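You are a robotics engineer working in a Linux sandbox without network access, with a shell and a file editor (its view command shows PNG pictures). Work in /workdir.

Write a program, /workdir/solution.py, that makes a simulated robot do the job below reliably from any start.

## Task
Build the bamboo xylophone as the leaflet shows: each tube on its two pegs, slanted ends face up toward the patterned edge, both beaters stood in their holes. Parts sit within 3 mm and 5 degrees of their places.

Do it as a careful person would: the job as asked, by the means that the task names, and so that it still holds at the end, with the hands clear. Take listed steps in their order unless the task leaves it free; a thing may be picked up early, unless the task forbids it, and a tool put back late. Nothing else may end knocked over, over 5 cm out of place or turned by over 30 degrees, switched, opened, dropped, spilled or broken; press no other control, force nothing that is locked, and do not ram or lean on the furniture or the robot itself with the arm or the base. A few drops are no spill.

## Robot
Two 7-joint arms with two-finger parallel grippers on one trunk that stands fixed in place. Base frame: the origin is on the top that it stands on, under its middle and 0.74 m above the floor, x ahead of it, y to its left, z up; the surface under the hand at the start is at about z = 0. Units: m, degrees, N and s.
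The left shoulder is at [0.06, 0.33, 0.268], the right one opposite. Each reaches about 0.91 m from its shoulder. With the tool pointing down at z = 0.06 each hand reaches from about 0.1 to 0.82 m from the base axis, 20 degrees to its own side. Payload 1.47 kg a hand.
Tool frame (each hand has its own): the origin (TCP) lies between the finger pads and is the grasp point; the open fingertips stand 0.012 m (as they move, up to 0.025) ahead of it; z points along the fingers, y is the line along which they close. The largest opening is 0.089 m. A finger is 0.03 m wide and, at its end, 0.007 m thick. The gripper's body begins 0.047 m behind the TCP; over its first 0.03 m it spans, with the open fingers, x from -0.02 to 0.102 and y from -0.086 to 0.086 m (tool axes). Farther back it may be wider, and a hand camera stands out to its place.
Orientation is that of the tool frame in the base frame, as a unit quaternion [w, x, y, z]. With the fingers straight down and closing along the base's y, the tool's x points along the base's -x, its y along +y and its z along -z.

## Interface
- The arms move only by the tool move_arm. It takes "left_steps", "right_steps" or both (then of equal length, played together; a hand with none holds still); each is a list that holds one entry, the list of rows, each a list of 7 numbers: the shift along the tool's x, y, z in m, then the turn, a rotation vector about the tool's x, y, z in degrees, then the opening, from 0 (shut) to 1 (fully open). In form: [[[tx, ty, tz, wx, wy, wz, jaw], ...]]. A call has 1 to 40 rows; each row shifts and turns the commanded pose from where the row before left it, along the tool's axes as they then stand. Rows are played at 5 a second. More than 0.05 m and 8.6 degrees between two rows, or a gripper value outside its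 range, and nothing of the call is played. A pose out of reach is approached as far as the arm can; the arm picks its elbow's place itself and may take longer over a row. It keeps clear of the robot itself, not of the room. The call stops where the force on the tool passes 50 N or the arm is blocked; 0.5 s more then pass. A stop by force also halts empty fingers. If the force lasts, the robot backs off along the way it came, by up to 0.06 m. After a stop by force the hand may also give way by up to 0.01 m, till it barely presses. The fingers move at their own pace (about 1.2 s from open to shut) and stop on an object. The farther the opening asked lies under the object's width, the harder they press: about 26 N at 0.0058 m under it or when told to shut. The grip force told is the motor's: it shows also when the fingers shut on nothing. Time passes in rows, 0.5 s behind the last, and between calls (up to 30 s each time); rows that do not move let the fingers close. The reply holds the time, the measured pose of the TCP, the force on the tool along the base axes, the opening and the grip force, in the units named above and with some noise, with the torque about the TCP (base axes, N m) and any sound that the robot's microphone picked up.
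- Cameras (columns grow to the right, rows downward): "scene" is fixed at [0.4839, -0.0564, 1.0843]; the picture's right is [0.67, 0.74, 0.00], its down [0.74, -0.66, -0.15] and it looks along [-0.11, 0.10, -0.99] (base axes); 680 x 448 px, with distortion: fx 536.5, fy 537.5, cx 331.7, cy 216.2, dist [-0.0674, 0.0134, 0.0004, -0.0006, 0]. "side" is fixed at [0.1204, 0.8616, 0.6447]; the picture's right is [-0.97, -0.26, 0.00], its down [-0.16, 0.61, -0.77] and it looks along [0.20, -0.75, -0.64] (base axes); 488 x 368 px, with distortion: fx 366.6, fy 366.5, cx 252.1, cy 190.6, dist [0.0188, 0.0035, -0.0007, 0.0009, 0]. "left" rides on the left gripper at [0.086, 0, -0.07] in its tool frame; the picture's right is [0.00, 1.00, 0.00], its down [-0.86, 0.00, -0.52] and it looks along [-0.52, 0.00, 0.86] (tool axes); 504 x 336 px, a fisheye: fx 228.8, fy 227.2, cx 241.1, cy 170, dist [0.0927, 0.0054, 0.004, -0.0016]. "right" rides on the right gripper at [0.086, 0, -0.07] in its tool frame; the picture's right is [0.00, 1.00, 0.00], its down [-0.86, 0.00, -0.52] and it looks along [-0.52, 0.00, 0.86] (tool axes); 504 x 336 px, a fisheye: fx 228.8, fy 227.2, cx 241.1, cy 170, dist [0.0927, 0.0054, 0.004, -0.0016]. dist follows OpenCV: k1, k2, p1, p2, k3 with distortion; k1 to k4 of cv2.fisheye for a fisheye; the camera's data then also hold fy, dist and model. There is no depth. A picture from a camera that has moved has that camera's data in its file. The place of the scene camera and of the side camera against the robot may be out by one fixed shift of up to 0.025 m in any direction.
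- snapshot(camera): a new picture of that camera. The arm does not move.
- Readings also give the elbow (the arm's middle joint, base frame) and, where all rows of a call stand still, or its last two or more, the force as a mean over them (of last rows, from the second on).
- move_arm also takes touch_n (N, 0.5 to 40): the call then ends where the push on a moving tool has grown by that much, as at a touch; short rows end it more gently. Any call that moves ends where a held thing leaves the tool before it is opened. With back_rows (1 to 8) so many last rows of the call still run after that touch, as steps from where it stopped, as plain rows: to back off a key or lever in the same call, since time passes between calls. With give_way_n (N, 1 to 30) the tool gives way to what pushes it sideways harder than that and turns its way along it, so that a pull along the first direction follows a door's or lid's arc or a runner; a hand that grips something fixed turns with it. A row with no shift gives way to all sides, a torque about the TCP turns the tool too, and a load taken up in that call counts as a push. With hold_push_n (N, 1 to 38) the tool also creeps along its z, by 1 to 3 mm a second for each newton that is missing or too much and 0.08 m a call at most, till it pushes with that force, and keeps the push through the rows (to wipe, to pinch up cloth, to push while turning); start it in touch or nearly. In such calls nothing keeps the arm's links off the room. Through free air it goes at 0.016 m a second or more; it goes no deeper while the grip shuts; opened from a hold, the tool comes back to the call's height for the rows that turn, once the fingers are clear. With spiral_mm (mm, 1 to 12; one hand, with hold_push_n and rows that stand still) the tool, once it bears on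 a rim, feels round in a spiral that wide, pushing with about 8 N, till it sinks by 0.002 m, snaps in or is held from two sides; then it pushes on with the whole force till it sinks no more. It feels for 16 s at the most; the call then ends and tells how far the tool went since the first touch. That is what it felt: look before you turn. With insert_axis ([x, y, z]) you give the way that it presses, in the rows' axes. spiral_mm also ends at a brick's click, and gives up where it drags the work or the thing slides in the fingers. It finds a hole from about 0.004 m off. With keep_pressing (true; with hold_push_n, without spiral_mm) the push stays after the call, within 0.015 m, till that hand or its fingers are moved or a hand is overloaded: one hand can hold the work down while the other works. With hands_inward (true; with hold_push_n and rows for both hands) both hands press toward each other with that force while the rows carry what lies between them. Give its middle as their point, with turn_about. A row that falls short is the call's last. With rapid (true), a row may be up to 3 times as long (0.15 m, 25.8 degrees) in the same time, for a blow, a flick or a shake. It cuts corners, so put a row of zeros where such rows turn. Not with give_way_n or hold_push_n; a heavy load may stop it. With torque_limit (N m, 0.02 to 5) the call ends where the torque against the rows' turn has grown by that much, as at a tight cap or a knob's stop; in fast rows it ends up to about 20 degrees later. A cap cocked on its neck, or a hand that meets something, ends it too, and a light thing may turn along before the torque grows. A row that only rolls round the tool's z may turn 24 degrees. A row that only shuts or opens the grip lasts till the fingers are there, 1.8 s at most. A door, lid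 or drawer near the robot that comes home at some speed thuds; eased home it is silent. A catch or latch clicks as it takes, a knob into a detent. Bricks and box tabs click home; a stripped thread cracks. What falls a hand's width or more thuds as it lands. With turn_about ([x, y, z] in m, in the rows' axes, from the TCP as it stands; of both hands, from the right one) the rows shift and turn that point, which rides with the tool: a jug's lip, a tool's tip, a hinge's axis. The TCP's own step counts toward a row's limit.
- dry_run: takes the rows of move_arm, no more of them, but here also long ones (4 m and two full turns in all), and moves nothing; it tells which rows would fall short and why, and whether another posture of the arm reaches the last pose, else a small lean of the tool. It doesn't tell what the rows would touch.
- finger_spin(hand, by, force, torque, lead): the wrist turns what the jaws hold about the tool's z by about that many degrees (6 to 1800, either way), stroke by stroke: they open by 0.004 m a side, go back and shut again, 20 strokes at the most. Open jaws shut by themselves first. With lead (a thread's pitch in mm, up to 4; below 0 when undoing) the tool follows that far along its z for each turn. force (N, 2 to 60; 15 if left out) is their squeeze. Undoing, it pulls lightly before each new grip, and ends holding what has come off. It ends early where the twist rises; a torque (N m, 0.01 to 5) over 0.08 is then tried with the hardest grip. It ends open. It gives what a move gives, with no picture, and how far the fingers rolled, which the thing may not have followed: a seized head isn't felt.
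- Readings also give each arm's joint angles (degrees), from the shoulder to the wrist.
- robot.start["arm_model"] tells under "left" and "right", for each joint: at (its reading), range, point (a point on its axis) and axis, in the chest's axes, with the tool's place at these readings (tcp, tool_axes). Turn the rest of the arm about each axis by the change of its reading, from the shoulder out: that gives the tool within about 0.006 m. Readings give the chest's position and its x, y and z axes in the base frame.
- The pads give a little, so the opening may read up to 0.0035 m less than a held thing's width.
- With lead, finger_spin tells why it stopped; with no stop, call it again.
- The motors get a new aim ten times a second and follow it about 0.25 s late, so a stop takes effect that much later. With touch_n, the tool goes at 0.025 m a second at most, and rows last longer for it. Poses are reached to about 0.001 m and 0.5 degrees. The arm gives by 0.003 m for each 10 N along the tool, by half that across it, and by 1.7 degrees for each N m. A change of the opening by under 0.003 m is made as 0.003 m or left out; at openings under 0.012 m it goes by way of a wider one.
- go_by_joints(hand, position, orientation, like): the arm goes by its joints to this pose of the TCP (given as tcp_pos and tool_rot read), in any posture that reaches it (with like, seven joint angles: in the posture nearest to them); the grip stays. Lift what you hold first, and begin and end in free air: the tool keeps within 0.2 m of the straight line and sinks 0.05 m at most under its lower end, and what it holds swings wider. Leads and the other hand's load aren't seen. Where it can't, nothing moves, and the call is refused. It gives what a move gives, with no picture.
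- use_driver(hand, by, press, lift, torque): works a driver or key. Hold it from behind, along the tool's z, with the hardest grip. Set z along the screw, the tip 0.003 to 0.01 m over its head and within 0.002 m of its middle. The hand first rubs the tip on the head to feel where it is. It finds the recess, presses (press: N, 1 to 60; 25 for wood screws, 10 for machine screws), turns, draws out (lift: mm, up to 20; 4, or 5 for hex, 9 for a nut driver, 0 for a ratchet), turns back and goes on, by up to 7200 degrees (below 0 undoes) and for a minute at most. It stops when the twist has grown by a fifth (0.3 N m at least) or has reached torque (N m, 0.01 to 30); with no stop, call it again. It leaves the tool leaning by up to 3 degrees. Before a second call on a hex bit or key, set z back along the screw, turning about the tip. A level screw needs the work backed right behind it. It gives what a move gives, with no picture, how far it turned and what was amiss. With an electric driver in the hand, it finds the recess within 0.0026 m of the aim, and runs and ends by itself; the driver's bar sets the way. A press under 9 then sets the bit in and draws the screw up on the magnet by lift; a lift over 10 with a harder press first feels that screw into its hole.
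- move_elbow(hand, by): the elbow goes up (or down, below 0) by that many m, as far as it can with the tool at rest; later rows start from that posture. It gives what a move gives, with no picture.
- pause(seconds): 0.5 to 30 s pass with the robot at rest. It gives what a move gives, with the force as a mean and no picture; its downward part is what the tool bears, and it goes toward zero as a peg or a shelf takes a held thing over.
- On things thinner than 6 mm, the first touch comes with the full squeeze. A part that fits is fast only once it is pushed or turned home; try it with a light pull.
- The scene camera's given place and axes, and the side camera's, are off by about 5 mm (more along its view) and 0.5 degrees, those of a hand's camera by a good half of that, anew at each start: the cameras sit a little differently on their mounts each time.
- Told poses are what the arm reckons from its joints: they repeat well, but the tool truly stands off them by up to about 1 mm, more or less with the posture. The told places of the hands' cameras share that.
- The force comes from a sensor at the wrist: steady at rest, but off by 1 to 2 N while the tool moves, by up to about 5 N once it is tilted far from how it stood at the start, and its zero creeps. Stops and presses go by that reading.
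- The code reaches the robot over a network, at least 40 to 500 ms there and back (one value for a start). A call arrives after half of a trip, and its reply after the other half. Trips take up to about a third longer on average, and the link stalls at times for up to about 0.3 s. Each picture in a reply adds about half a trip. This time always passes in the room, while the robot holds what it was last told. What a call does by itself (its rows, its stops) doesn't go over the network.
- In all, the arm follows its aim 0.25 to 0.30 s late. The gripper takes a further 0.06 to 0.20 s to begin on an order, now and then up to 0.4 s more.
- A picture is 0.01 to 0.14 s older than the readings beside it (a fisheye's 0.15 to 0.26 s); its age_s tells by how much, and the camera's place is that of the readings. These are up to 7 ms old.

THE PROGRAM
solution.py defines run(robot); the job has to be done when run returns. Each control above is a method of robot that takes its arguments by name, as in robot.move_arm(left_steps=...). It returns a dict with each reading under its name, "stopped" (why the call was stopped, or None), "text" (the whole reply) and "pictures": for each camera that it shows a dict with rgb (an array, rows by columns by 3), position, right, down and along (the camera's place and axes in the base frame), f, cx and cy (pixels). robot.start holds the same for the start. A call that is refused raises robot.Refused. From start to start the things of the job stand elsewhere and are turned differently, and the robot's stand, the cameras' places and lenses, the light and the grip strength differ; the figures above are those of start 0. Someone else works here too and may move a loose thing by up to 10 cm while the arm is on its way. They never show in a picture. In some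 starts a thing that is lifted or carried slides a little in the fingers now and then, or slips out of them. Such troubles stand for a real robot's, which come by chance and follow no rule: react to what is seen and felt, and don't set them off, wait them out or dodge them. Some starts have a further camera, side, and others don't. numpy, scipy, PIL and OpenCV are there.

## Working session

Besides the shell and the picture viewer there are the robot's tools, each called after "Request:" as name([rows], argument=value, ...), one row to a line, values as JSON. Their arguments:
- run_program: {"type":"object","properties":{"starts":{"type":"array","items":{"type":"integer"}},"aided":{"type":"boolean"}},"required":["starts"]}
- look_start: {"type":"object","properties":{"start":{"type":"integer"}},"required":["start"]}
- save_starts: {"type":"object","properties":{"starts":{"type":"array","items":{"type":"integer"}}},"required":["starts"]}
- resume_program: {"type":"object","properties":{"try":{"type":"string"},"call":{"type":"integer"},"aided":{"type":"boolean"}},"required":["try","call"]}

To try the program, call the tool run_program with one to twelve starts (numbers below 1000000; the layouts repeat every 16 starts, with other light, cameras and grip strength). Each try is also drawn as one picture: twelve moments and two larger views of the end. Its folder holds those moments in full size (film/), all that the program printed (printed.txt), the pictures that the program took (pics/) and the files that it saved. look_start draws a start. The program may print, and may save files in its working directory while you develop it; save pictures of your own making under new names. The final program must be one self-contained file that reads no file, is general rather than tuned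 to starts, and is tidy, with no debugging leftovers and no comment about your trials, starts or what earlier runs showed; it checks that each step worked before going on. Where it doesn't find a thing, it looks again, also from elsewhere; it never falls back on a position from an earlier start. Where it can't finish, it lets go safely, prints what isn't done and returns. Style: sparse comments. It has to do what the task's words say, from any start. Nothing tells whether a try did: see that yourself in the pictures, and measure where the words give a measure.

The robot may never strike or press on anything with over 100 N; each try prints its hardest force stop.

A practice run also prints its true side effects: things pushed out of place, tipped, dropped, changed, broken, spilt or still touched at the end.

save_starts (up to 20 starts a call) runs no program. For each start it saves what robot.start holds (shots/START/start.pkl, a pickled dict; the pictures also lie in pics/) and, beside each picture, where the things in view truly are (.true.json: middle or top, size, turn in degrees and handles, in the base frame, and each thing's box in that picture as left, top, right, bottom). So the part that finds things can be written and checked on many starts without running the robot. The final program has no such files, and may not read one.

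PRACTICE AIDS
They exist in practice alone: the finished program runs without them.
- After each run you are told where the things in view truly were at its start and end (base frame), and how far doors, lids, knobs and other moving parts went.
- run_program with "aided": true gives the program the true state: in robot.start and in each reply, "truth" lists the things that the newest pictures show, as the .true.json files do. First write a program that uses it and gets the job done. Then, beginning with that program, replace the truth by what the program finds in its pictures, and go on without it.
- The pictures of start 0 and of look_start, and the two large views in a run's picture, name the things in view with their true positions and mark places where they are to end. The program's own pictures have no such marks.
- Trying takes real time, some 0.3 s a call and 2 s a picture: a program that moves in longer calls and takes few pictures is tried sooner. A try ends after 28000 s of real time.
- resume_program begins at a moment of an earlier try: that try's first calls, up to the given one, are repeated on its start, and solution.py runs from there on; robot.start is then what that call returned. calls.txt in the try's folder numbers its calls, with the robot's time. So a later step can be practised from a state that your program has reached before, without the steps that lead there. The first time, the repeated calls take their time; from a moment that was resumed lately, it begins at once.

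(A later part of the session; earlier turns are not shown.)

```bash
cd /workdir && ls && cat mk.sh && wc -l p*.py && cat p1_geom.py
```

```text
b1.py
b2.py
b3.py
b4.py
bak
c1.py
devlib.py
dv.py
e1.py
e10.py
e11.py
e12.py
e13.py
e14.py
e15.py
e16.py
e17.py
e18.py
e19.py
e2.py
e20.py
e21.py
e22.py
e23.py
e24.py
e25.py
e26.py
e27.py
e28.py
e3.py
e4.py
e5.py
e6.py
e7.py
e8.py
e9.py
ed.py
fit0.py
fix5r.npy
fix5r2.npy
geo.py
hs.py
kin.py
l1.py
lay.py
mk.sh
mkstate.py
p1_geom.py
p2_vision.py
p3_motion.py
p4_job.py
p4_old.py
p5_dev.py
pics
pt.py
pv.py
rs.py
runs
shots
sm.py
solution.py
start0
sv.py
t1.py
t2.py
t3.py
t4.py
t5.py
t6.py
t7.py
truth.py
v
zm.py
#!/bin/bash
# mk.sh: dev build; mk.sh final: clean build
cd /workdir
if [ "$1" = final ]; then cat p1_geom.py p2_vision.py p3_motion.py p4_job.py | grep -v '#D$' > solution.py
else cat p1_geom.py p2_vision.py p3_motion.py p4_job.py p5_dev.py > solution.py; fi
python3 -c "import ast;ast.parse(open('solution.py').read())"
   278 p1_geom.py
   386 p2_vision.py
   259 p3_motion.py
   736 p4_job.py
   434 p4_old.py
    72 p5_dev.py
    43 pt.py
     9 pv.py
  2217 total
"""Builds the bamboo xylophone: two trestles, eight tubes and two beaters, guided by the hand cameras."""
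from copy import copy
from itertools import islice, product

import cv2
import numpy as np
from numpy.linalg import inv, norm
from scipy.spatial import cKDTree
from scipy.spatial.transform import Rotation

# Lengths are in m and angles in degrees; a pose is a 4 x 4 matrix.
X, Y, Z = np.eye(3)
TABLE = np.array([[-0.05, -0.9], [0.75, 0.9]])
RANDOM = np.random.default_rng(0)


def unit(v):
    return v / np.maximum(norm(v, axis=-1, keepdims=True), 1e-12)


def dot(a, b):
    return (a * b).sum(-1)


def shift(vector):
    pose = np.zeros(np.shape(vector)[:-1] + (4, 4)) + np.eye(4)
    pose[..., :3, 3] = vector
    return pose


def turn(vector):
    pose = np.zeros(np.shape(vector)[:-1] + (4, 4)) + np.eye(4)
    pose[..., :3, :3] = Rotation.from_rotvec(vector, degrees=True).as_matrix()
    return pose


def frame(origin, x, z):
    z = unit(z)
    y = unit(np.cross(z, x))
    pose = shift(origin)
    pose[:3, :3] = np.c_[np.cross(y, z), y, z]
    return pose


def apply(pose, points):
    return np.asarray(points) @ pose[:3, :3].T + pose[:3, 3]


def rotvec(pose):
    return Rotation.from_matrix(pose[:3, :3]).as_rotvec(degrees=True)


def heading(pose):
    """The turn about the vertical, read from the x axis or, if that stands upright, from the y axis."""
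    if abs(pose[2, 0]) < 0.9:
        return np.degrees(np.arctan2(pose[1, 0], pose[0, 0]))
    return np.degrees(np.arctan2(-pose[0, 1], pose[1, 1]))


def tilt(pose):
    return np.degrees(np.arccos(np.clip(pose[2, 2], -1, 1)))


def wrap(angle):
    return (angle + 180) % 360 - 180


def gap(a, b):
    return norm(a[:3, 3] - b[:3, 3]), norm(rotvec(inv(a) @ b))


def grid(*axes):
    return np.stack(np.meshgrid(*axes, indexing='ij'), -1).reshape(-1, len(axes)).astype(float)


def between(a, b, step):
    count = max(int(np.ceil(norm(np.subtract(b, a)) / step)), 1)
    return np.array(a) + (np.arange(count)[:, None] + 0.5) / count * np.subtract(b, a)


def downward(position, yaw, pitch=0):
    """A tool pose with the fingers down and the camera on the side that yaw points away from."""
    return shift(position) @ turn(Z * yaw) @ turn(Y * (180 - pitch))


# ---------------------------------------------------------------- the parts

# Against the table's grey: log brightness, log red / green, log green / blue, and their spreads.
COLOURS = {
    'pink': (0.24, 0.34, -0.21, 0.35, 0.13, 0.11), 'purple': (-0.30, 0.34, -0.69, 0.4, 0.14, 0.17),
    'blue': (-0.34, -0.42, -0.58, 0.4, 0.16, 0.16), 'teal': (-0.32, -0.76, -0.08, 0.4, 0.22, 0.12),
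    'green': (-0.39, -0.57, 0.43, 0.4, 0.18, 0.16), 'yellow': (0.09, 0.09, 0.80, 0.35, 0.11, 0.17),
    'orange': (-0.21, 0.48, 0.56, 0.35, 0.11, 0.14), 'red': (-0.50, 0.97, 0.03, 0.4, 0.2, 0.12),
    'bamboo': (0.05, 0.10, 0.27, 0.28, 0.08, 0.09), 'rail': (-0.65, 0.24, 0.21, 0.3, 0.1, 0.1),
    'board': (-0.62, 0.28, -0.01, 0.28, 0.16, 0.07), 'dark': (-1.25, 0.04, 0.05, 0.35, 0.1, 0.12),
    'grey': (-0.05, 0.0, 0.0, 0.35, 0.06, 0.06), 'hole': (-1.7, 0.1, 0.15, 0.55, 0.5, 0.5)}
NAMES = list(COLOURS)
PALETTE = np.array(list(COLOURS.values()))

TUBE_RADIUS, BORE = 0.009, 0.0065
SLANT, SLANT_START = 1.2, -0.0065
BOARD_TOP = 0.018
LEG_HOLES = [[(-0.06955, side * 0.03135), (0.06955, side * 0.04778)] for side in (1, -1)]
BEATER_HOLES = [(-0.127, 0.025), (-0.127, -0.025)]
STAND_TRESTLES, STAND_BEATERS = ([(x, 0.024), (x, -0.024)] for x in (0.0135, -0.1115))
PEG_X = (np.arange(8) - 3.5) * 0.0282
PEG_TIP = 0.0775 + 0.008 * np.arange(8)
CUSHION = 0.0569 + 0.008 * np.arange(8)
RAIL = 0.0768
TRESTLE_FOOT = 0.006
BEATER_FOOT, BEATER_HEAD = 0.004, 0.1131
LEAFLET_TOP = np.array([0, 0.054, 0.263])


class Shape:
    """A part's model: outlines to fit, coloured spots to search for, and balls to keep clear of."""

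    def __init__(self, centre, colour=None, spine=X):
        self.centre, self.colour, self.spine = centre, colour, unit(spine)
        self.rods, self.marks, self.spots, self.balls = np.zeros((0, 8)), np.zeros((0, 17)), np.zeros((0, 5)), np.zeros((0, 4))

    def add(self, table, *columns):
        count = len(columns[0])
        columns = [np.broadcast_to(c, (count, 3) if np.ndim(c) else (count, 1)) for c in columns]
        setattr(self, table, np.vstack([getattr(self, table), np.hstack(columns)]))

    def spot(self, points, colour, weight):
        self.add('spots', np.reshape(points, (-1, 3)), NAMES.index(colour), weight / (np.size(points) / 3))

    def mark(self, points, along, out, colour, face, other=0 * Z, group=0):
        """An edge with the colour inside it. It shows where just one of its two faces does."""
        self.add('marks', points, along, out, face, other, NAMES.index(colour), group)

    def rod(self, a, b, radius, colour):
        self.add('rods', [a], b, radius, NAMES.index(colour))
        self.add('balls', between(a, b, max(radius, 0.006)), radius)

    def rim(self, centre, axis, radius, colour, kind, count=16, group=0):
        angle = (np.arange(count)[:, None] + 0.5) * 2 * np.pi / count
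        side = unit(np.cross(axis, Y))
        radial = np.cos(angle) * side + np.sin(angle) * np.cross(axis, side)
        out, face, other = {'hole': (radial, axis, 0 * Z), 'paint': (axis, radial, 0 * Z),
                            'end': (axis + radial, axis, radial)}[kind]
        self.mark(centre + radius * radial, np.cross(axis, radial), out, colour, face, other, group)

    def slab(self, half_x, half_y, colour):
        for out, along, far, half in ((X, Y, half_x, half_y), (Y, X, half_y, half_x)):
            for side in (1, -1):
                middle = side * far * out + BOARD_TOP * Z
                edge = between(middle - (half - 0.005) * along, middle + (half - 0.005) * along, 0.008)
                self.mark(edge, along, side * out, colour, Z, side * out)
                self.spot(edge[::3] - side * 0.007 * out, colour, 0.15)
                self.spot(edge[::3] + side * 0.022 * out, colour, -0.2)
        self.spot(grid(np.linspace(-0.7, 0.7, 5) * half_x, [-half_y / 2, 0, half_y / 2], [BOARD_TOP]), colour, 0.4)
        self.add('balls', grid(*[np.linspace(0.008 - h, h - 0.008, int(h / 0.007)) for h in (half_x, half_y)], [0.009]), 0.009)


def board_shape():
    shape = Shape(BOARD_TOP * Z, 'board')
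    shape.slab(0.14, 0.075, 'board')
    for hole, radius in zip(LEG_HOLES[0] + LEG_HOLES[1] + BEATER_HOLES, [0.0046] * 4 + [0.0037] * 2):
        shape.rim(np.r_[hole, BOARD_TOP], Z, radius, 'hole', 'hole', group=1)
    return shape


def stand_shape():
    shape = Shape(BOARD_TOP * Z, 'bamboo')
    shape.slab(0.125, 0.0425, 'bamboo')
    return shape


def trestle_shape():
    """x runs from the low end to the high one; z = 0 is the table when the trestle is seated."""
    slope = X + Z * 8 / 28.2
    shape = Shape(RAIL * Z, 'rail', slope)
    ends = RAIL * Z - 0.1078 * slope, RAIL * Z + 0.1078 * slope
    shape.rod(*ends, 0.0058, 'rail')
    for end, side in zip(ends, (-1, 1)):
        shape.rim(end, unit(side * slope), 0.0058, 'rail', 'end', 12)
    for x in (-0.07, 0.07):
        shape.rod((x, 0, BOARD_TOP + 0.004), RAIL * Z + x * slope - 0.008 * Z, 0.0063, 'rail')
        shape.add('balls', [(x, 0, TRESTLE_FOOT + 0.004), (x, 0, BOARD_TOP)], 0.004)
        shape.spot(between((x, 0, 0.025), RAIL * Z + x * slope, 0.02), 'rail', 0.05)
    for x, top, tip in zip(PEG_X, CUSHION, PEG_TIP):
        shape.rod((x, 0, top + 0.002), (x, 0, tip - 0.003), 0.002, 'bamboo')
        shape.rim(np.array([x, 0, top]), Z, 0.0053, 'dark', 'end', 16, group=1)
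        shape.spot([x, 0, top - 0.002], 'dark', 0.03)
        shape.spot([x, 0, tip - 0.008], 'bamboo', 0.02)
    middle = between(*ends, 0.01)
    shape.spot(middle, 'rail', 0.7)
    shape.spot(np.vstack([middle[::2] + 0.014 * Y, middle[::2] - 0.014 * Y]), 'rail', -0.5)
    shape.spot([ends[0] - 0.012 * slope, ends[1] + 0.012 * slope], 'rail', -0.1)
    shape.feet = grid([-0.07, 0.07], [0], [TRESTLE_FOOT])
    return shape


def head_shape():
    shape = Shape(BEATER_HEAD * Z, 'red', Z)
    shape.rod((BEATER_HEAD - 0.005) * Z, (BEATER_HEAD + 0.005) * Z, 0.0079, 'red')
    for side in (1, -1):
        shape.rim((BEATER_HEAD + side * 0.0058) * Z, side * Z, 0.0079, 'red', 'end', 24, group=1)
    return shape


def beater_shape():
    shape = head_shape()
    shape.rod((BEATER_FOOT + 0.003) * Z, (BEATER_HEAD - 0.006) * Z, 0.003, 'bamboo')
    shape.rim((BEATER_FOOT + 0.0018) * Z, -Z, 0.0027, 'bamboo', 'end', 12, group=2)
    shape.spot(grid([-0.003, 0.003], [-0.003, 0.003], [BEATER_HEAD]), 'red', 0.6)
    shape.spot(grid([-0.015, 0.015], [-0.015, 0.015], [BEATER_HEAD]), 'red', -1)
    stick = between(0.022 * Z, 0.1 * Z, 0.008)
    shape.spot(stick, 'bamboo', 0.6)
    shape.spot(stick[::2, None] + grid([-0.006, 0.006], [-0.006, 0.006], [0]), 'bamboo', -0.5)
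    shape.feet = np.array([BEATER_FOOT * Z])
    return shape


def tube_shape(index):
    """x points to the slanted end and z to the side that its cut faces."""
    colour, r, band = NAMES[index], TUBE_RADIUS, 0.013
    shape = Shape(0 * Z, colour)
    half = 0.055 + 0.006 * index
    holes = np.array([X, -X]) * (0.0281 + 0.00328 * index)
    shape.rod(-half * X, -band * X, r, 'bamboo')
    shape.rod(-band * X, band * X, r, colour)
    shape.rod(band * X, (half - 0.016) * X, r, 'bamboo')
    shape.add('balls', [(half - 0.008) * X], r)
    for side in (1, -1):
        shape.rim(side * band * X, side * X, r, colour, 'paint', 24)
    shape.rim(-half * X, -X, r, 'bamboo', 'end', 24, group=2)

    angle = (np.arange(16) + 0.5) * np.pi / 8
    c, s = np.cos(angle), np.sin(angle)
    for hole, side in product(holes, (1, -1)):
        z = side * np.sqrt(r ** 2 - (0.0026 * s) ** 2)
        shape.mark(hole + np.c_[0.0026 * c, 0.0026 * s, z], np.c_[-s, c, 0 * c], np.c_[c, s, 0 * c], 'hole', side * Z, group=1)

    angle = (np.arange(32) + 0.5) * np.pi / 16
    radial = np.c_[0 * angle, np.cos(angle), np.sin(angle)]
    cut = np.where(radial[:, 2:] * r > SLANT_START, unit(X + SLANT * Z), X)
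    edge = r * radial + X * (half - SLANT * np.maximum(r * radial[:, 2:] - SLANT_START, 0))
    shape.mark(edge, np.cross(cut, radial), cut + radial, 'bamboo', cut, radial, group=2)
    cut, radial = cut[radial[:, 2] > 0.2], radial[radial[:, 2] > 0.2]
    edge = BORE * radial + X * (half - SLANT * (BORE * radial[:, 2:] - SLANT_START))
    shape.mark(edge, np.cross(cut, radial), radial - SLANT * X * radial[:, 2:], 'hole', cut, group=2)

    body = np.vstack([between(side * 0.018 * X, side * (half - 0.012) * X, 0.012) for side in (1, -1)])
    shape.spot(grid([-0.009, 0, 0.009], [-0.005, 0.005], [0.003]), colour, 0.5)
    shape.spot(np.vstack([body + 0.005 * Y, body - 0.005 * Y]), 'bamboo', 0.5)
    shape.spot(grid([-0.019, 0.019], [0], [0.003]), colour, -0.3)
    shape.spot(grid([0], [-0.014, 0.014], [0]), colour, -0.3)
    shape.spot(np.vstack([body + 0.014 * Y, body - 0.014 * Y]), 'bamboo', -0.3)
    shape.feet = holes - r * Z
    return shape


def leaflet_shape():
    """A sheet that leans on two struts. It is only an obstacle."""
    shape = Shape(0 * Z)
    foot, top, half = -0.0965 * Y, LEAFLET_TOP, 0.21 * X
    for a, b in ((foot - half, foot + half), (top - half, top + half), (foot - half, top - half), (foot + half, top + half)):
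        shape.mark(np.linspace(a, b, 16)[1:-1], unit(b - a), 0 * Z, 'grey', 0 * Z)
    for u, v in grid(np.linspace(-1, 1, 22), np.linspace(0, 1, 16)):
        shape.add('balls', [u * half + foot + v * (top - foot)], 0.017)
    for side, y, z in grid([-1, 1], np.arange(-0.08, 0.08, 0.02), np.arange(0, 0.19, 0.02)):
        if z <= min(1.75 * (y + 0.0965), 2.5 * (0.075 - y)):
            shape.add('balls', [(side * 0.125, y, z)], 0.017)
    return shape


def combined(base, members):
    """One shape to search for, made of a base and the parts on it (pairs of shape and pose on the base)."""
    shape = Shape(base.centre, base.colour)
    shape.spots = np.vstack([base.spots] + [np.c_[apply(pose, s.spots[:, :3]), s.spots[:, 3:]] * (1, 1, 1, 1, 0.3) for s, pose in members])
    shape.spots[:, 4] /= 1 + 0.3 * len(members)
    return shape
```

```bash
cd /workdir && cat p2_vision.py
```

```text
# ---------------------------------------------------------------- seeing

def segment_gap(a, b, c, d):
    """Least distances between the segments a-b and c-d."""
    u, v, w = b - a, d - c, a - c
    uu, vv, uv, uw, vw = dot(u, u), dot(v, v), dot(u, v), dot(u, w), dot(v, w)
    s = np.clip((uv * vw - vv * uw) / np.maximum(uu * vv - uv ** 2, 1e-14), 0, 1)
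    t = np.clip((uv * s + vw) / vv, 0, 1)
    s = np.clip((uv * t - uw) / uu, 0, 1)
    return norm(w + s[..., None] * u - t[..., None] * v, axis=-1)


def fingertip(opening):
    """How far the fingertips stand ahead of the TCP."""
    return np.interp(opening, [0, 0.018, 0.03, 0.05, 0.07, 0.089], [0.0244, 0.0253, 0.0248, 0.0227, 0.0185, 0.012])


def finger_boxes(opening):
    """Fingers and their links in the tool frame, as rows of low and high corner."""
    inner, tip = opening / 2, fingertip(opening)
    boxes = np.array([[[-0.015, inner, tip - 0.009], [0.015, inner + 0.007, tip]],
                      [[-0.015, inner, tip - 0.041], [0.015, inner + 0.0135, tip - 0.009]],
                      [[-0.013, inner, tip - 0.055], [0.013, inner + 0.022, tip - 0.041]],
                      [[-0.013, 0.006, tip - 0.063], [0.013, inner + 0.036, tip - 0.055]],
                      [[-0.013, 0.006, -0.08], [0.013, min(inner + 0.052, 0.088), tip - 0.063]]])
    return np.vstack([boxes, np.sort(boxes * (1, -1, 1), axis=1)])


def tones(rgb):
    level = np.log((np.maximum(rgb, 0) + 0.08) / 1.08)
    return np.stack([level.mean(-1), level[..., 0] - level[..., 1], level[..., 1] - level[..., 2]], -1)


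def misfit(tone, colour):
    return (((tone - PALETTE[colour, :3]) / PALETTE[colour, 3:]) ** 2).sum(-1)


class View:
    """One picture of a hand camera, white balanced on the table."""

    def __init__(self, picture, tool, opening, mount):
        self.lens = {key: np.array(picture[key], float) for key in ('f', 'fy', 'cx', 'cy', 'dist')}
        self.tool, self.opening = tool, opening
        self.remount(mount)
        self.rgb = cv2.GaussianBlur(np.asarray(picture['rgb'], np.float32), (0, 0), 0.6)
        self.rgb /= self.white()
        self.odds = None

    def remount(self, mount):
        self.camera = self.tool @ mount
        self.eye = self.camera[:3, 3]

    def white(self):
        points = grid(np.arange(0.05, 0.5, 0.01), np.arange(-0.6, 0.6, 0.01), [0])
        seen = self.read(self.rgb, points[self.open_to(points)])
        if len(seen) < 50:
            seen = self.rgb[:200:4, ::4].reshape(-1, 3)
        tone = tones(seen / np.percentile(seen, 75))
        seen = seen[(norm(tone[:, 1:], axis=1) < 0.22) & (tone[:, 0] > -0.7)]
        for width in (0.2, 0.1):
            if len(seen) < 20:
                return np.median(self.rgb, (0, 1))
            white = np.median(seen, 0)
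            seen = seen[norm(tones(seen / white) * (0.4, 1, 1), axis=1) < width]
        return white

    def project(self, points):
        x, y, z = np.moveaxis((points - self.eye) @ self.camera[:3, :3], -1, 0)
        r = np.hypot(x, y)
        angle = np.arctan2(r, z)
        scale = angle * np.polyval(np.r_[self.lens['dist'][::-1], 1], np.minimum(angle, 1.4) ** 2) / np.maximum(r, 1e-9)
        return self.lens['f'] * scale * x + self.lens['cx'], self.lens['fy'] * scale * y + self.lens['cy']

    def read(self, image, points):
        u, v = self.project(points)
        u, v = np.clip(u, 0, image.shape[1] - 1.001), np.clip(v, 0, image.shape[0] - 1.001)
        i, j = v.astype(int), u.astype(int)
        a, b = (v - i)[..., None], (u - j)[..., None]
        return (image[i, j] * (1 - b) + image[i, j + 1] * b) * (1 - a) + (image[i + 1, j] * (1 - b) + image[i + 1, j + 1] * b) * a

    def open_to(self, points):
        """Which points lie in the picture and are not behind the fingers."""
        u, v = self.project(points)
        if not hasattr(self, 'mask'):
            self.mask = np.zeros(self.rgb.shape[:2], np.uint8)
            self.mask[4:-16, 4:-4] = 1
            rows, columns = np.indices(self.mask.shape)
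            self.mask[np.hypot(columns - self.lens['cx'], rows - self.lens['cy']) > 1.15 * self.lens['f']] = 0
            for box in finger_boxes(self.opening):
                corners = grid(*box.T)
                edges = np.vstack([corners + t * (corners[k] - corners) for k in range(8) for t in (0, 0.25, 0.5)])
                hull = cv2.convexHull(np.int32(np.c_[self.project(apply(self.tool, edges))].round()))
                cv2.fillConvexPoly(self.mask, hull, 0)
                cv2.polylines(self.mask, [hull], True, 0, 5)
        height, width = self.mask.shape
        return self.mask[np.clip(v, 0, height - 1).astype(int), np.clip(u, 0, width - 1).astype(int)] > 0

    def colours(self):
        """For each pixel, how likely each colour is."""
        if self.odds is None:
            tone = tones(self.rgb)
            odds = np.stack([np.exp(-0.5 * misfit(tone, k)) for k in range(NAMES.index('hole'))], -1)
            self.odds = np.float32(odds / (odds.sum(-1, keepdims=True) + 0.004))
        return self.odds

    def ignoring(self, rods):
        """A copy in which these rods have no colour."""
        view, kept = copy(self), np.ones(self.rgb.shape[:2], np.uint8)
        for rod in rods:
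            for point in between(rod[:3], rod[3:6], 0.004):
                radius = (rod[6] + 0.002) * self.lens['f'] / norm(point - self.eye) + 1.5
                cv2.circle(kept, [int(round(value)) for value in self.project(point)], int(radius), 0, -1)
        view.odds = self.colours() * kept[..., None]
        return view

    def outline(self, shape, pose, others):
        """Points on the edges that a part shows, with the direction across each, its colour and its group."""
        eye = apply(inv(pose), self.eye)
        point, along, out, face, other = np.split(shape.marks[:, :15], 5, axis=1)
        sight = unit(eye - point)
        shown = (dot(face, sight) > np.where(other.any(1), 0, 0.3)) != (dot(other, sight) > 0)
        rows = [np.c_[point, along, out, shape.marks[:, 15:]][shown]]
        for rod in shape.rods:
            axis, radius = unit(rod[3:6] - rod[:3]), rod[6]
            middle = between(rod[:3], rod[3:6], 0.004)
            across = eye - rod[:3] - dot(eye - rod[:3], axis) * axis
            if norm(across) > 0.2 * norm(eye - middle.mean(0)):
                lean = radius / norm(across)
                for side in (1, -1):
                    out = side * np.cross(axis, unit(across)) * np.sqrt(max(1 - lean ** 2, 0)) + lean * unit(across)
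                    rows.append(np.c_[middle + radius * out, np.tile(np.r_[axis, out, rod[7], 0], (len(middle), 1))])
        rows = np.vstack(rows)
        point, along, out = apply(pose, rows[:, :3]), rows[:, 3:6] @ pose[:3, :3].T, rows[:, 6:9] @ pose[:3, :3].T
        sight = unit(self.eye - point)
        across = np.cross(along, sight)
        shown = self.open_to(point) & (norm(across, axis=1) > 0.3 * norm(along, axis=1))
        for rods, skip, margin in ((placed_rods(shape, pose), 0.012, -0.0015), (others, 0, 0.001)):
            near = (point + skip * sight)[shown, None]
            shown[shown] = (segment_gap(near, self.eye, rods[:, :3], rods[:, 3:6]) > rods[:, 6] + margin).all(1)
        across = unit(across) * np.sign(dot(across, out))[:, None]
        return point[shown], across[shown], rows[shown, 9].astype(int), rows[shown, 10].astype(int)

    def edges(self, point, across, colour, reach):
        """How many pixels outward the edge of that colour lies from each point (NaN if there is none)."""
        pixel = norm(point - self.eye, axis=1) / self.lens['f']
        steps = np.arange(-reach - 2, reach + 2.1, 0.5)
        rgb = self.read(self.rgb, point[:, None] + steps[:, None] * (pixel[:, None] * across)[:, None])
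        mix = rgb @ np.array([[0.1, 1, 0], [0.2, -1, 1], [0.05, 0, -1]])
        slope = norm(mix[:, 6:-2] - mix[:, 2:-6], axis=-1)
        wrong = np.sqrt(misfit(tones(rgb), colour[:, None]))
        inside, outside = np.minimum(wrong[:, :-8], wrong[:, 1:-7]), np.maximum(wrong[:, 8:], wrong[:, 7:-1])
        worth = np.sqrt(slope) * np.clip(outside - inside, 0, 1.5) / (1 + (inside / 2.5) ** 4) / (1 + (steps[4:-4] / reach) ** 2)
        peak = (slope[:, 1:-1] >= slope[:, :-2]) & (slope[:, 1:-1] > slope[:, 2:]) & (slope[:, 1:-1] > 0.025)
        rows, best = np.arange(len(point)), np.argmax(worth[:, 1:-1] * peak, 1) + 1
        a, b, c = slope[rows, best - 1], slope[rows, best], slope[rows, best + 1]
        offset = steps[best + 4] + 0.25 * (a - c) / np.minimum(a - 2 * b + c, -1e-9)
        return np.where(peak[rows, best - 1] & (worth[rows, best] > 0.04), offset, np.nan), pixel


NO_RODS = np.zeros((0, 8))


def placed_rods(shape, pose):
    return np.c_[apply(pose, shape.rods[:, :3]), apply(pose, shape.rods[:, 3:6]), shape.rods[:, 6:]]


def solve(slopes, offsets, spreads, start, noise):
    """Robust least squares for a step; each unknown already lies `start` from where it is expected."""
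    step = np.zeros(len(spreads))
    for width in (4, 2, 1, 0.6, 0.6):
        weight = 1 / (1 + ((offsets - slopes @ step) / width) ** 2) ** 2 / noise ** 2
        step = np.linalg.solve(slopes.T @ (slopes * weight[:, None]) + np.diag(1 / spreads ** 2),
                               slopes.T @ (weight * offsets) - start / spreads ** 2)
    return step, offsets - slopes @ step


def measure(view, shape, pose, others, reach, pivot):
    """Edge offsets, how they change as the part moves about a pivot and with each colour's bias, and their groups."""
    point, across, colour, group = view.outline(shape, pose, others)
    offset, pixel = view.edges(point, across, colour, reach)
    local, across = apply(inv(pivot), point), across @ pivot[:3, :3]
    slopes = np.c_[across, np.radians(np.cross(local, across))] / pixel[:, None]
    return offset, slopes, np.eye(len(NAMES))[colour], group


def nudged(pose, pivot, step):
    return pose @ pivot @ shift(step[:3]) @ turn(step[3:6]) @ inv(pivot)


def fit(shape, pose, views, spreads, others=NO_RODS, members=(), pivot=None, reaches=(9, 5, 3, 2, 2)):
    """The pose at which a part's edges meet those in the pictures, and the share found of each group of edges.

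    The spreads (mm and degrees) say how far off the given pose may be, in the axes of the pivot, a frame on the part.
    Members are shapes with their poses on the part.
    """
    pivot = shift(shape.centre) if pivot is None else pivot
    spreads = np.r_[np.array(spreads[:3]) / 1000, spreads[3:], [0.2] * len(NAMES)]
    moved, pieces = np.zeros(len(spreads)), [(shape, np.eye(4)), *members]
    for reach in reaches:
        rods = [placed_rods(piece, pose @ place) for piece, place in pieces]
        data = [measure(view, piece, pose @ place, np.vstack([others] + rods[:k] + rods[k + 1:]), reach, pose @ pivot)
                for view in views for k, (piece, place) in enumerate(pieces)]
        offset, slopes, biases, group = map(np.concatenate, zip(*data))
        found = ~np.isnan(offset)
        step, rest = solve(np.c_[slopes, biases][found], offset[found], spreads, moved, max(0.5, 0.05 * found.sum() ** 0.5))
        moved[:6] += step[:6]
        pose = nudged(pose, pivot, step)
    found[found] = abs(rest) < 0.9
    return pose, np.array([found[group == g].sum() / ((group == g).sum() + 3) for g in range(3)])


def track(shape, starts, views, spreads, others=NO_RODS, pivot=None):
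    """Fits a part from each start until it stays put. The first start wins unless another fits clearly better."""
    fits = []
    for pose in starts:
        for _ in range(5):
            last, (pose, found) = pose, fit(shape, pose, views, spreads, others, pivot=pivot)
            if abs(apply(pose - last, shape.balls[:, :3])).max() < 0.001:
                break
        fits.append((found[0] * (1 + found[2]) + found[1] + 0.15 * (not fits), pose, found))
    return max(fits, key=lambda item: item[0])[1:]


def centres(shape, poses):
    return poses[..., :3, :3] @ shape.centre + poses[..., :3, 3]


def twists(shape, rolls):
    """Turns of a part about its long axis, as it lies and end for end."""
    flips = np.eye(4), turn(Y * 180)
    return [shift(shape.centre) @ flip @ turn(shape.spine * roll) @ shift(-shape.centre) for flip in flips for roll in rolls]


def odds_at(points, colours, views):
    """How likely it is that each row of points has these colours; near views count most."""
    total, count = np.zeros(points.shape[:2]), np.full(points.shape[:2], 1e-3)
    for view in views:
        near = view.open_to(points[:, ::5]).any(1)
        u, v = view.project(points[near])
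        odds = view.colours()
        i, j = np.clip(v + 0.5, 0, odds.shape[0] - 1).astype(int), np.clip(u + 0.5, 0, odds.shape[1] - 1).astype(int)
        sure = view.mask[i, j] / dot(points[near] - view.eye, points[near] - view.eye) ** 2
        total[near] += sure * odds[i, j, colours]
        count[near] += sure
    return total / count


def likeness(shape, poses, views):
    """How well the colours in the pictures agree with the part at each of these poses."""
    scores = [[]]
    for batch in np.array_split(poses, len(poses) // 4000 + 1):
        points = shape.spots[:, :3] @ batch[:, :3, :3].transpose(0, 2, 1) + batch[:, None, :3, 3]
        scores.append(odds_at(points, shape.spots[:, 3].astype(int), views) @ shape.spots[:, 4])
    return np.concatenate(scores)


def coloured_points(colour, views, heights, step):
    points = grid(*[np.arange(low, high, step) for low, high in TABLE.T], heights)
    return points[odds_at(points[:, None], NAMES.index(colour), views)[:, 0] > 0.25]


def best_places(shape, views, poses, spreads):
    """The three likeliest places near these poses, best first, with their scores."""
    scores, found = likeness(shape, poses, views), []
    while len(found) < 6 and scores.max(initial=0) > 0.1:
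        pose = poses[np.argmax(scores)]
        scores[norm(centres(shape, poses) - centres(shape, pose), axis=1) < 0.025] = 0
        for size in (1, 1, 0.5, 0.5, 0.25, 0.25):
            steps, middle = RANDOM.normal(size=(250, 6)) * spreads * size, centres(shape, pose)
            trials = np.r_[[pose], shift(middle + steps[:, :3]) @ turn(steps[:, 3:]) @ shift(-middle) @ pose]
            if spreads[2]:
                trials = np.r_[trials, pose @ twists(shape, range(0, 360, 10))]
            score = likeness(shape, trials, views)
            pose = trials[np.argmax(score)]
        found.append((score.max(), pose))
    return sorted(found, key=lambda item: -item[0])[:3]


def search_level(shape, views, height, step):
    """Searches for a part that lies level with its centre at a known height."""
    seeds = coloured_points(shape.colour, views, [height], step)
    poses = shift(seeds)[:, None] @ turn(grid([0], [0], range(0, 360, 10))) @ shift(-shape.centre)
    return best_places(shape, views, poses.reshape(-1, 4, 4), np.array([step, step, 0, 0, 0, 6]))


def search_fallen(shape, views, others, near, radius, count=60000):
    """Searches for a part in any attitude, most closely around a point. The others are the rods of the known parts."""
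    views = [view.ignoring(others[others[:, 7] == NAMES.index(shape.colour)]) for view in views]
    seeds = coloured_points(shape.colour, views, np.arange(0.007, 0.15, 0.006), 0.006)
    if not len(seeds):
        return []
    weight = 1 / (1 + (norm((seeds - near)[:, :2], axis=1) / radius) ** 4)
    seeds = RANDOM.choice(seeds, count, p=weight / weight.sum())
    yaw, roll = RANDOM.uniform(-180, 180, (2, count, 1))
    pitch = RANDOM.normal(size=(count, 1)) * RANDOM.choice([3, 15, 60], (count, 1))
    level = inv(frame(shape.centre, shape.spine, np.cross(shape.spine, Y)))
    poses = shift(seeds) @ turn(Z * yaw) @ turn(Y * pitch) @ turn(X * roll) @ level
    return best_places(shape, views, poses, np.array([0.004] * 3 + [4] * 3))


def calibrate(shape, pose, mount, groups):
    """How a hand camera truly sits on its mount, from views of one flat thing that lies on the table.

    The views of a group differ only in the wrist's roll, so they share the arm's own small error.
    """
    spreads = np.r_[0.01, 0.01, 0.0002, 0.03, 0.03, 5, [0.003] * 3, [0.4] * 3, [0.2] * len(NAMES),
                    np.tile([0.0006] * 3 + [0.1] * 3, len(groups))]
    moved, pivot = np.zeros(len(spreads)), shift(shape.centre)
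    for reach in (9, 6, 4, 2, 2, 2):
        offsets, rows = [], []
        for k, group in enumerate(groups):
            seen = nudged(pose, pivot, moved[-6 * len(groups):][6 * k:])
            for view in group:
                view.remount(mount)
                offset, slopes, biases, _ = measure(view, shape, seen, NO_RODS, reach, seen @ pivot)
                relative = inv(view.camera) @ seen @ pivot
                push, twist = slopes[:, :3] @ relative[:3, :3].T, slopes[:, 3:] @ relative[:3, :3].T
                offsets.append(offset)
                rows.append(np.c_[slopes, -push, -twist - np.radians(np.cross(relative[:3, 3], push)), biases,
                                  np.kron(np.eye(len(groups))[k], slopes)])
        offset, rows = np.concatenate(offsets), np.vstack(rows)
        found = ~np.isnan(offset)
        step, rest = solve(rows[found], offset[found], spreads, moved, 0.2)
        step[12:12 + len(NAMES)] = 0
        moved += step
        pose, mount = nudged(pose, pivot, step), mount @ shift(step[6:9]) @ turn(step[9:12])
    print('   groups', (moved[-6 * len(groups):].reshape(-1, 6) * ([1000] * 3 + [1] * 3))[-2:].ravel(), np.median(abs(rest)))  #D
    return mount, pose, (abs(rest) < 0.6).sum() / max(len(offset), 1)


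def contrast(shape, poses, views):
    """How sharply the brightness changes across all four edges of a sheet at each of these poses."""
    rotations = poses[:, :3, :3].transpose(0, 2, 1)
    points, along = shape.marks[:, :3] @ rotations + poses[:, None, :3, 3], shape.marks[:, 3:6] @ rotations
    normal = unit(np.cross(along[:, :1], along[:, -1:]))
    total, count = np.zeros(points.shape[:2]), np.full(points.shape[:2], 0.2)
    for view in views:
        level = np.log(view.rgb.mean(-1, keepdims=True) + 0.1)
        seen = view.open_to(points) & (abs(dot(normal, unit(points - view.eye))) > 0.1)
        point, sight = points[seen], points[seen] - view.eye
        step = 2 * norm(sight, axis=1, keepdims=True) / view.lens['f']
        across = step * unit(np.cross(along[seen], sight))
        ahead = np.cross(across, unit(sight))
        change = [abs(view.read(level, point + d) - view.read(level, point - d))[:, 0] for d in (across, ahead)]
        total[seen] += np.clip((change[0] - 2 * change[1]) / 0.1, 0, 1)
        count[seen] += 1
    return ((total / count).reshape(len(poses), 4, -1).mean(2) + 0.02).prod(1) ** 0.25


def find_leaflets(shape, views):
    """Each long straight line is tried as a leaflet's top edge."""
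    poses, cell = [], 0.002
    for view in views:
        span = np.arange(-0.4, 0.4, cell)
        points = grid(span + view.eye[0], span + view.eye[1], [LEAFLET_TOP[2]])
        flat = np.clip(150 * view.read(view.rgb, points).mean(-1), 0, 255).reshape(len(span), -1)
        lines = cv2.createLineSegmentDetector().detect(np.uint8(flat.T))[0]
        for ends in [] if lines is None else lines.reshape(-1, 2, 2) * cell + span[0] + view.eye[:2]:
            ends = np.c_[ends, [LEAFLET_TOP[2]] * 2]
            length = norm(ends[1] - ends[0])
            if 0.07 < length < 0.44 and view.open_to(ends.mean(0)):
                slides = np.arange(length / 2 - 0.22, 0.22 - length / 2, 0.008)
                for side in (1, -1):
                    pose = frame(ends.mean(0), side * (ends[1] - ends[0]), Z)
                    poses += [pose @ shift(slide * X - LEAFLET_TOP) for slide in slides]
    poses, found = np.reshape(poses, (-1, 4, 4)), []
    scores = contrast(shape, poses, views)
    for _ in range(12):
        if scores.max(initial=0) < 0.15:
            break
        pose = poses[np.argmax(scores)]
        scores[norm((poses - pose)[:, :2].reshape(-1, 8), axis=1) < 0.06] = 0
        for size in (2, 1, 1, 0.5):
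            trials = np.array([pose @ shift(size * np.array([0.003 * x, 0.002 * y, 0])) @ turn(Z * size * 0.6 * yaw)
                               for x, y, yaw in product((0, 1, -1), repeat=3)])
            score = contrast(shape, trials, views)
            pose = trials[np.argmax(score)]
        found.append((score.max(), pose))
    leaflets = []
    for score, pose in sorted(found, key=lambda item: -item[0]):
        print('   leaflet', round(score, 2), show(pose))  #D
        if score > 0.6 and all(norm(pose[:3, 3] - other[:3, 3]) > 0.42 for other in leaflets):
            leaflets.append(pose)
    return leaflets
```

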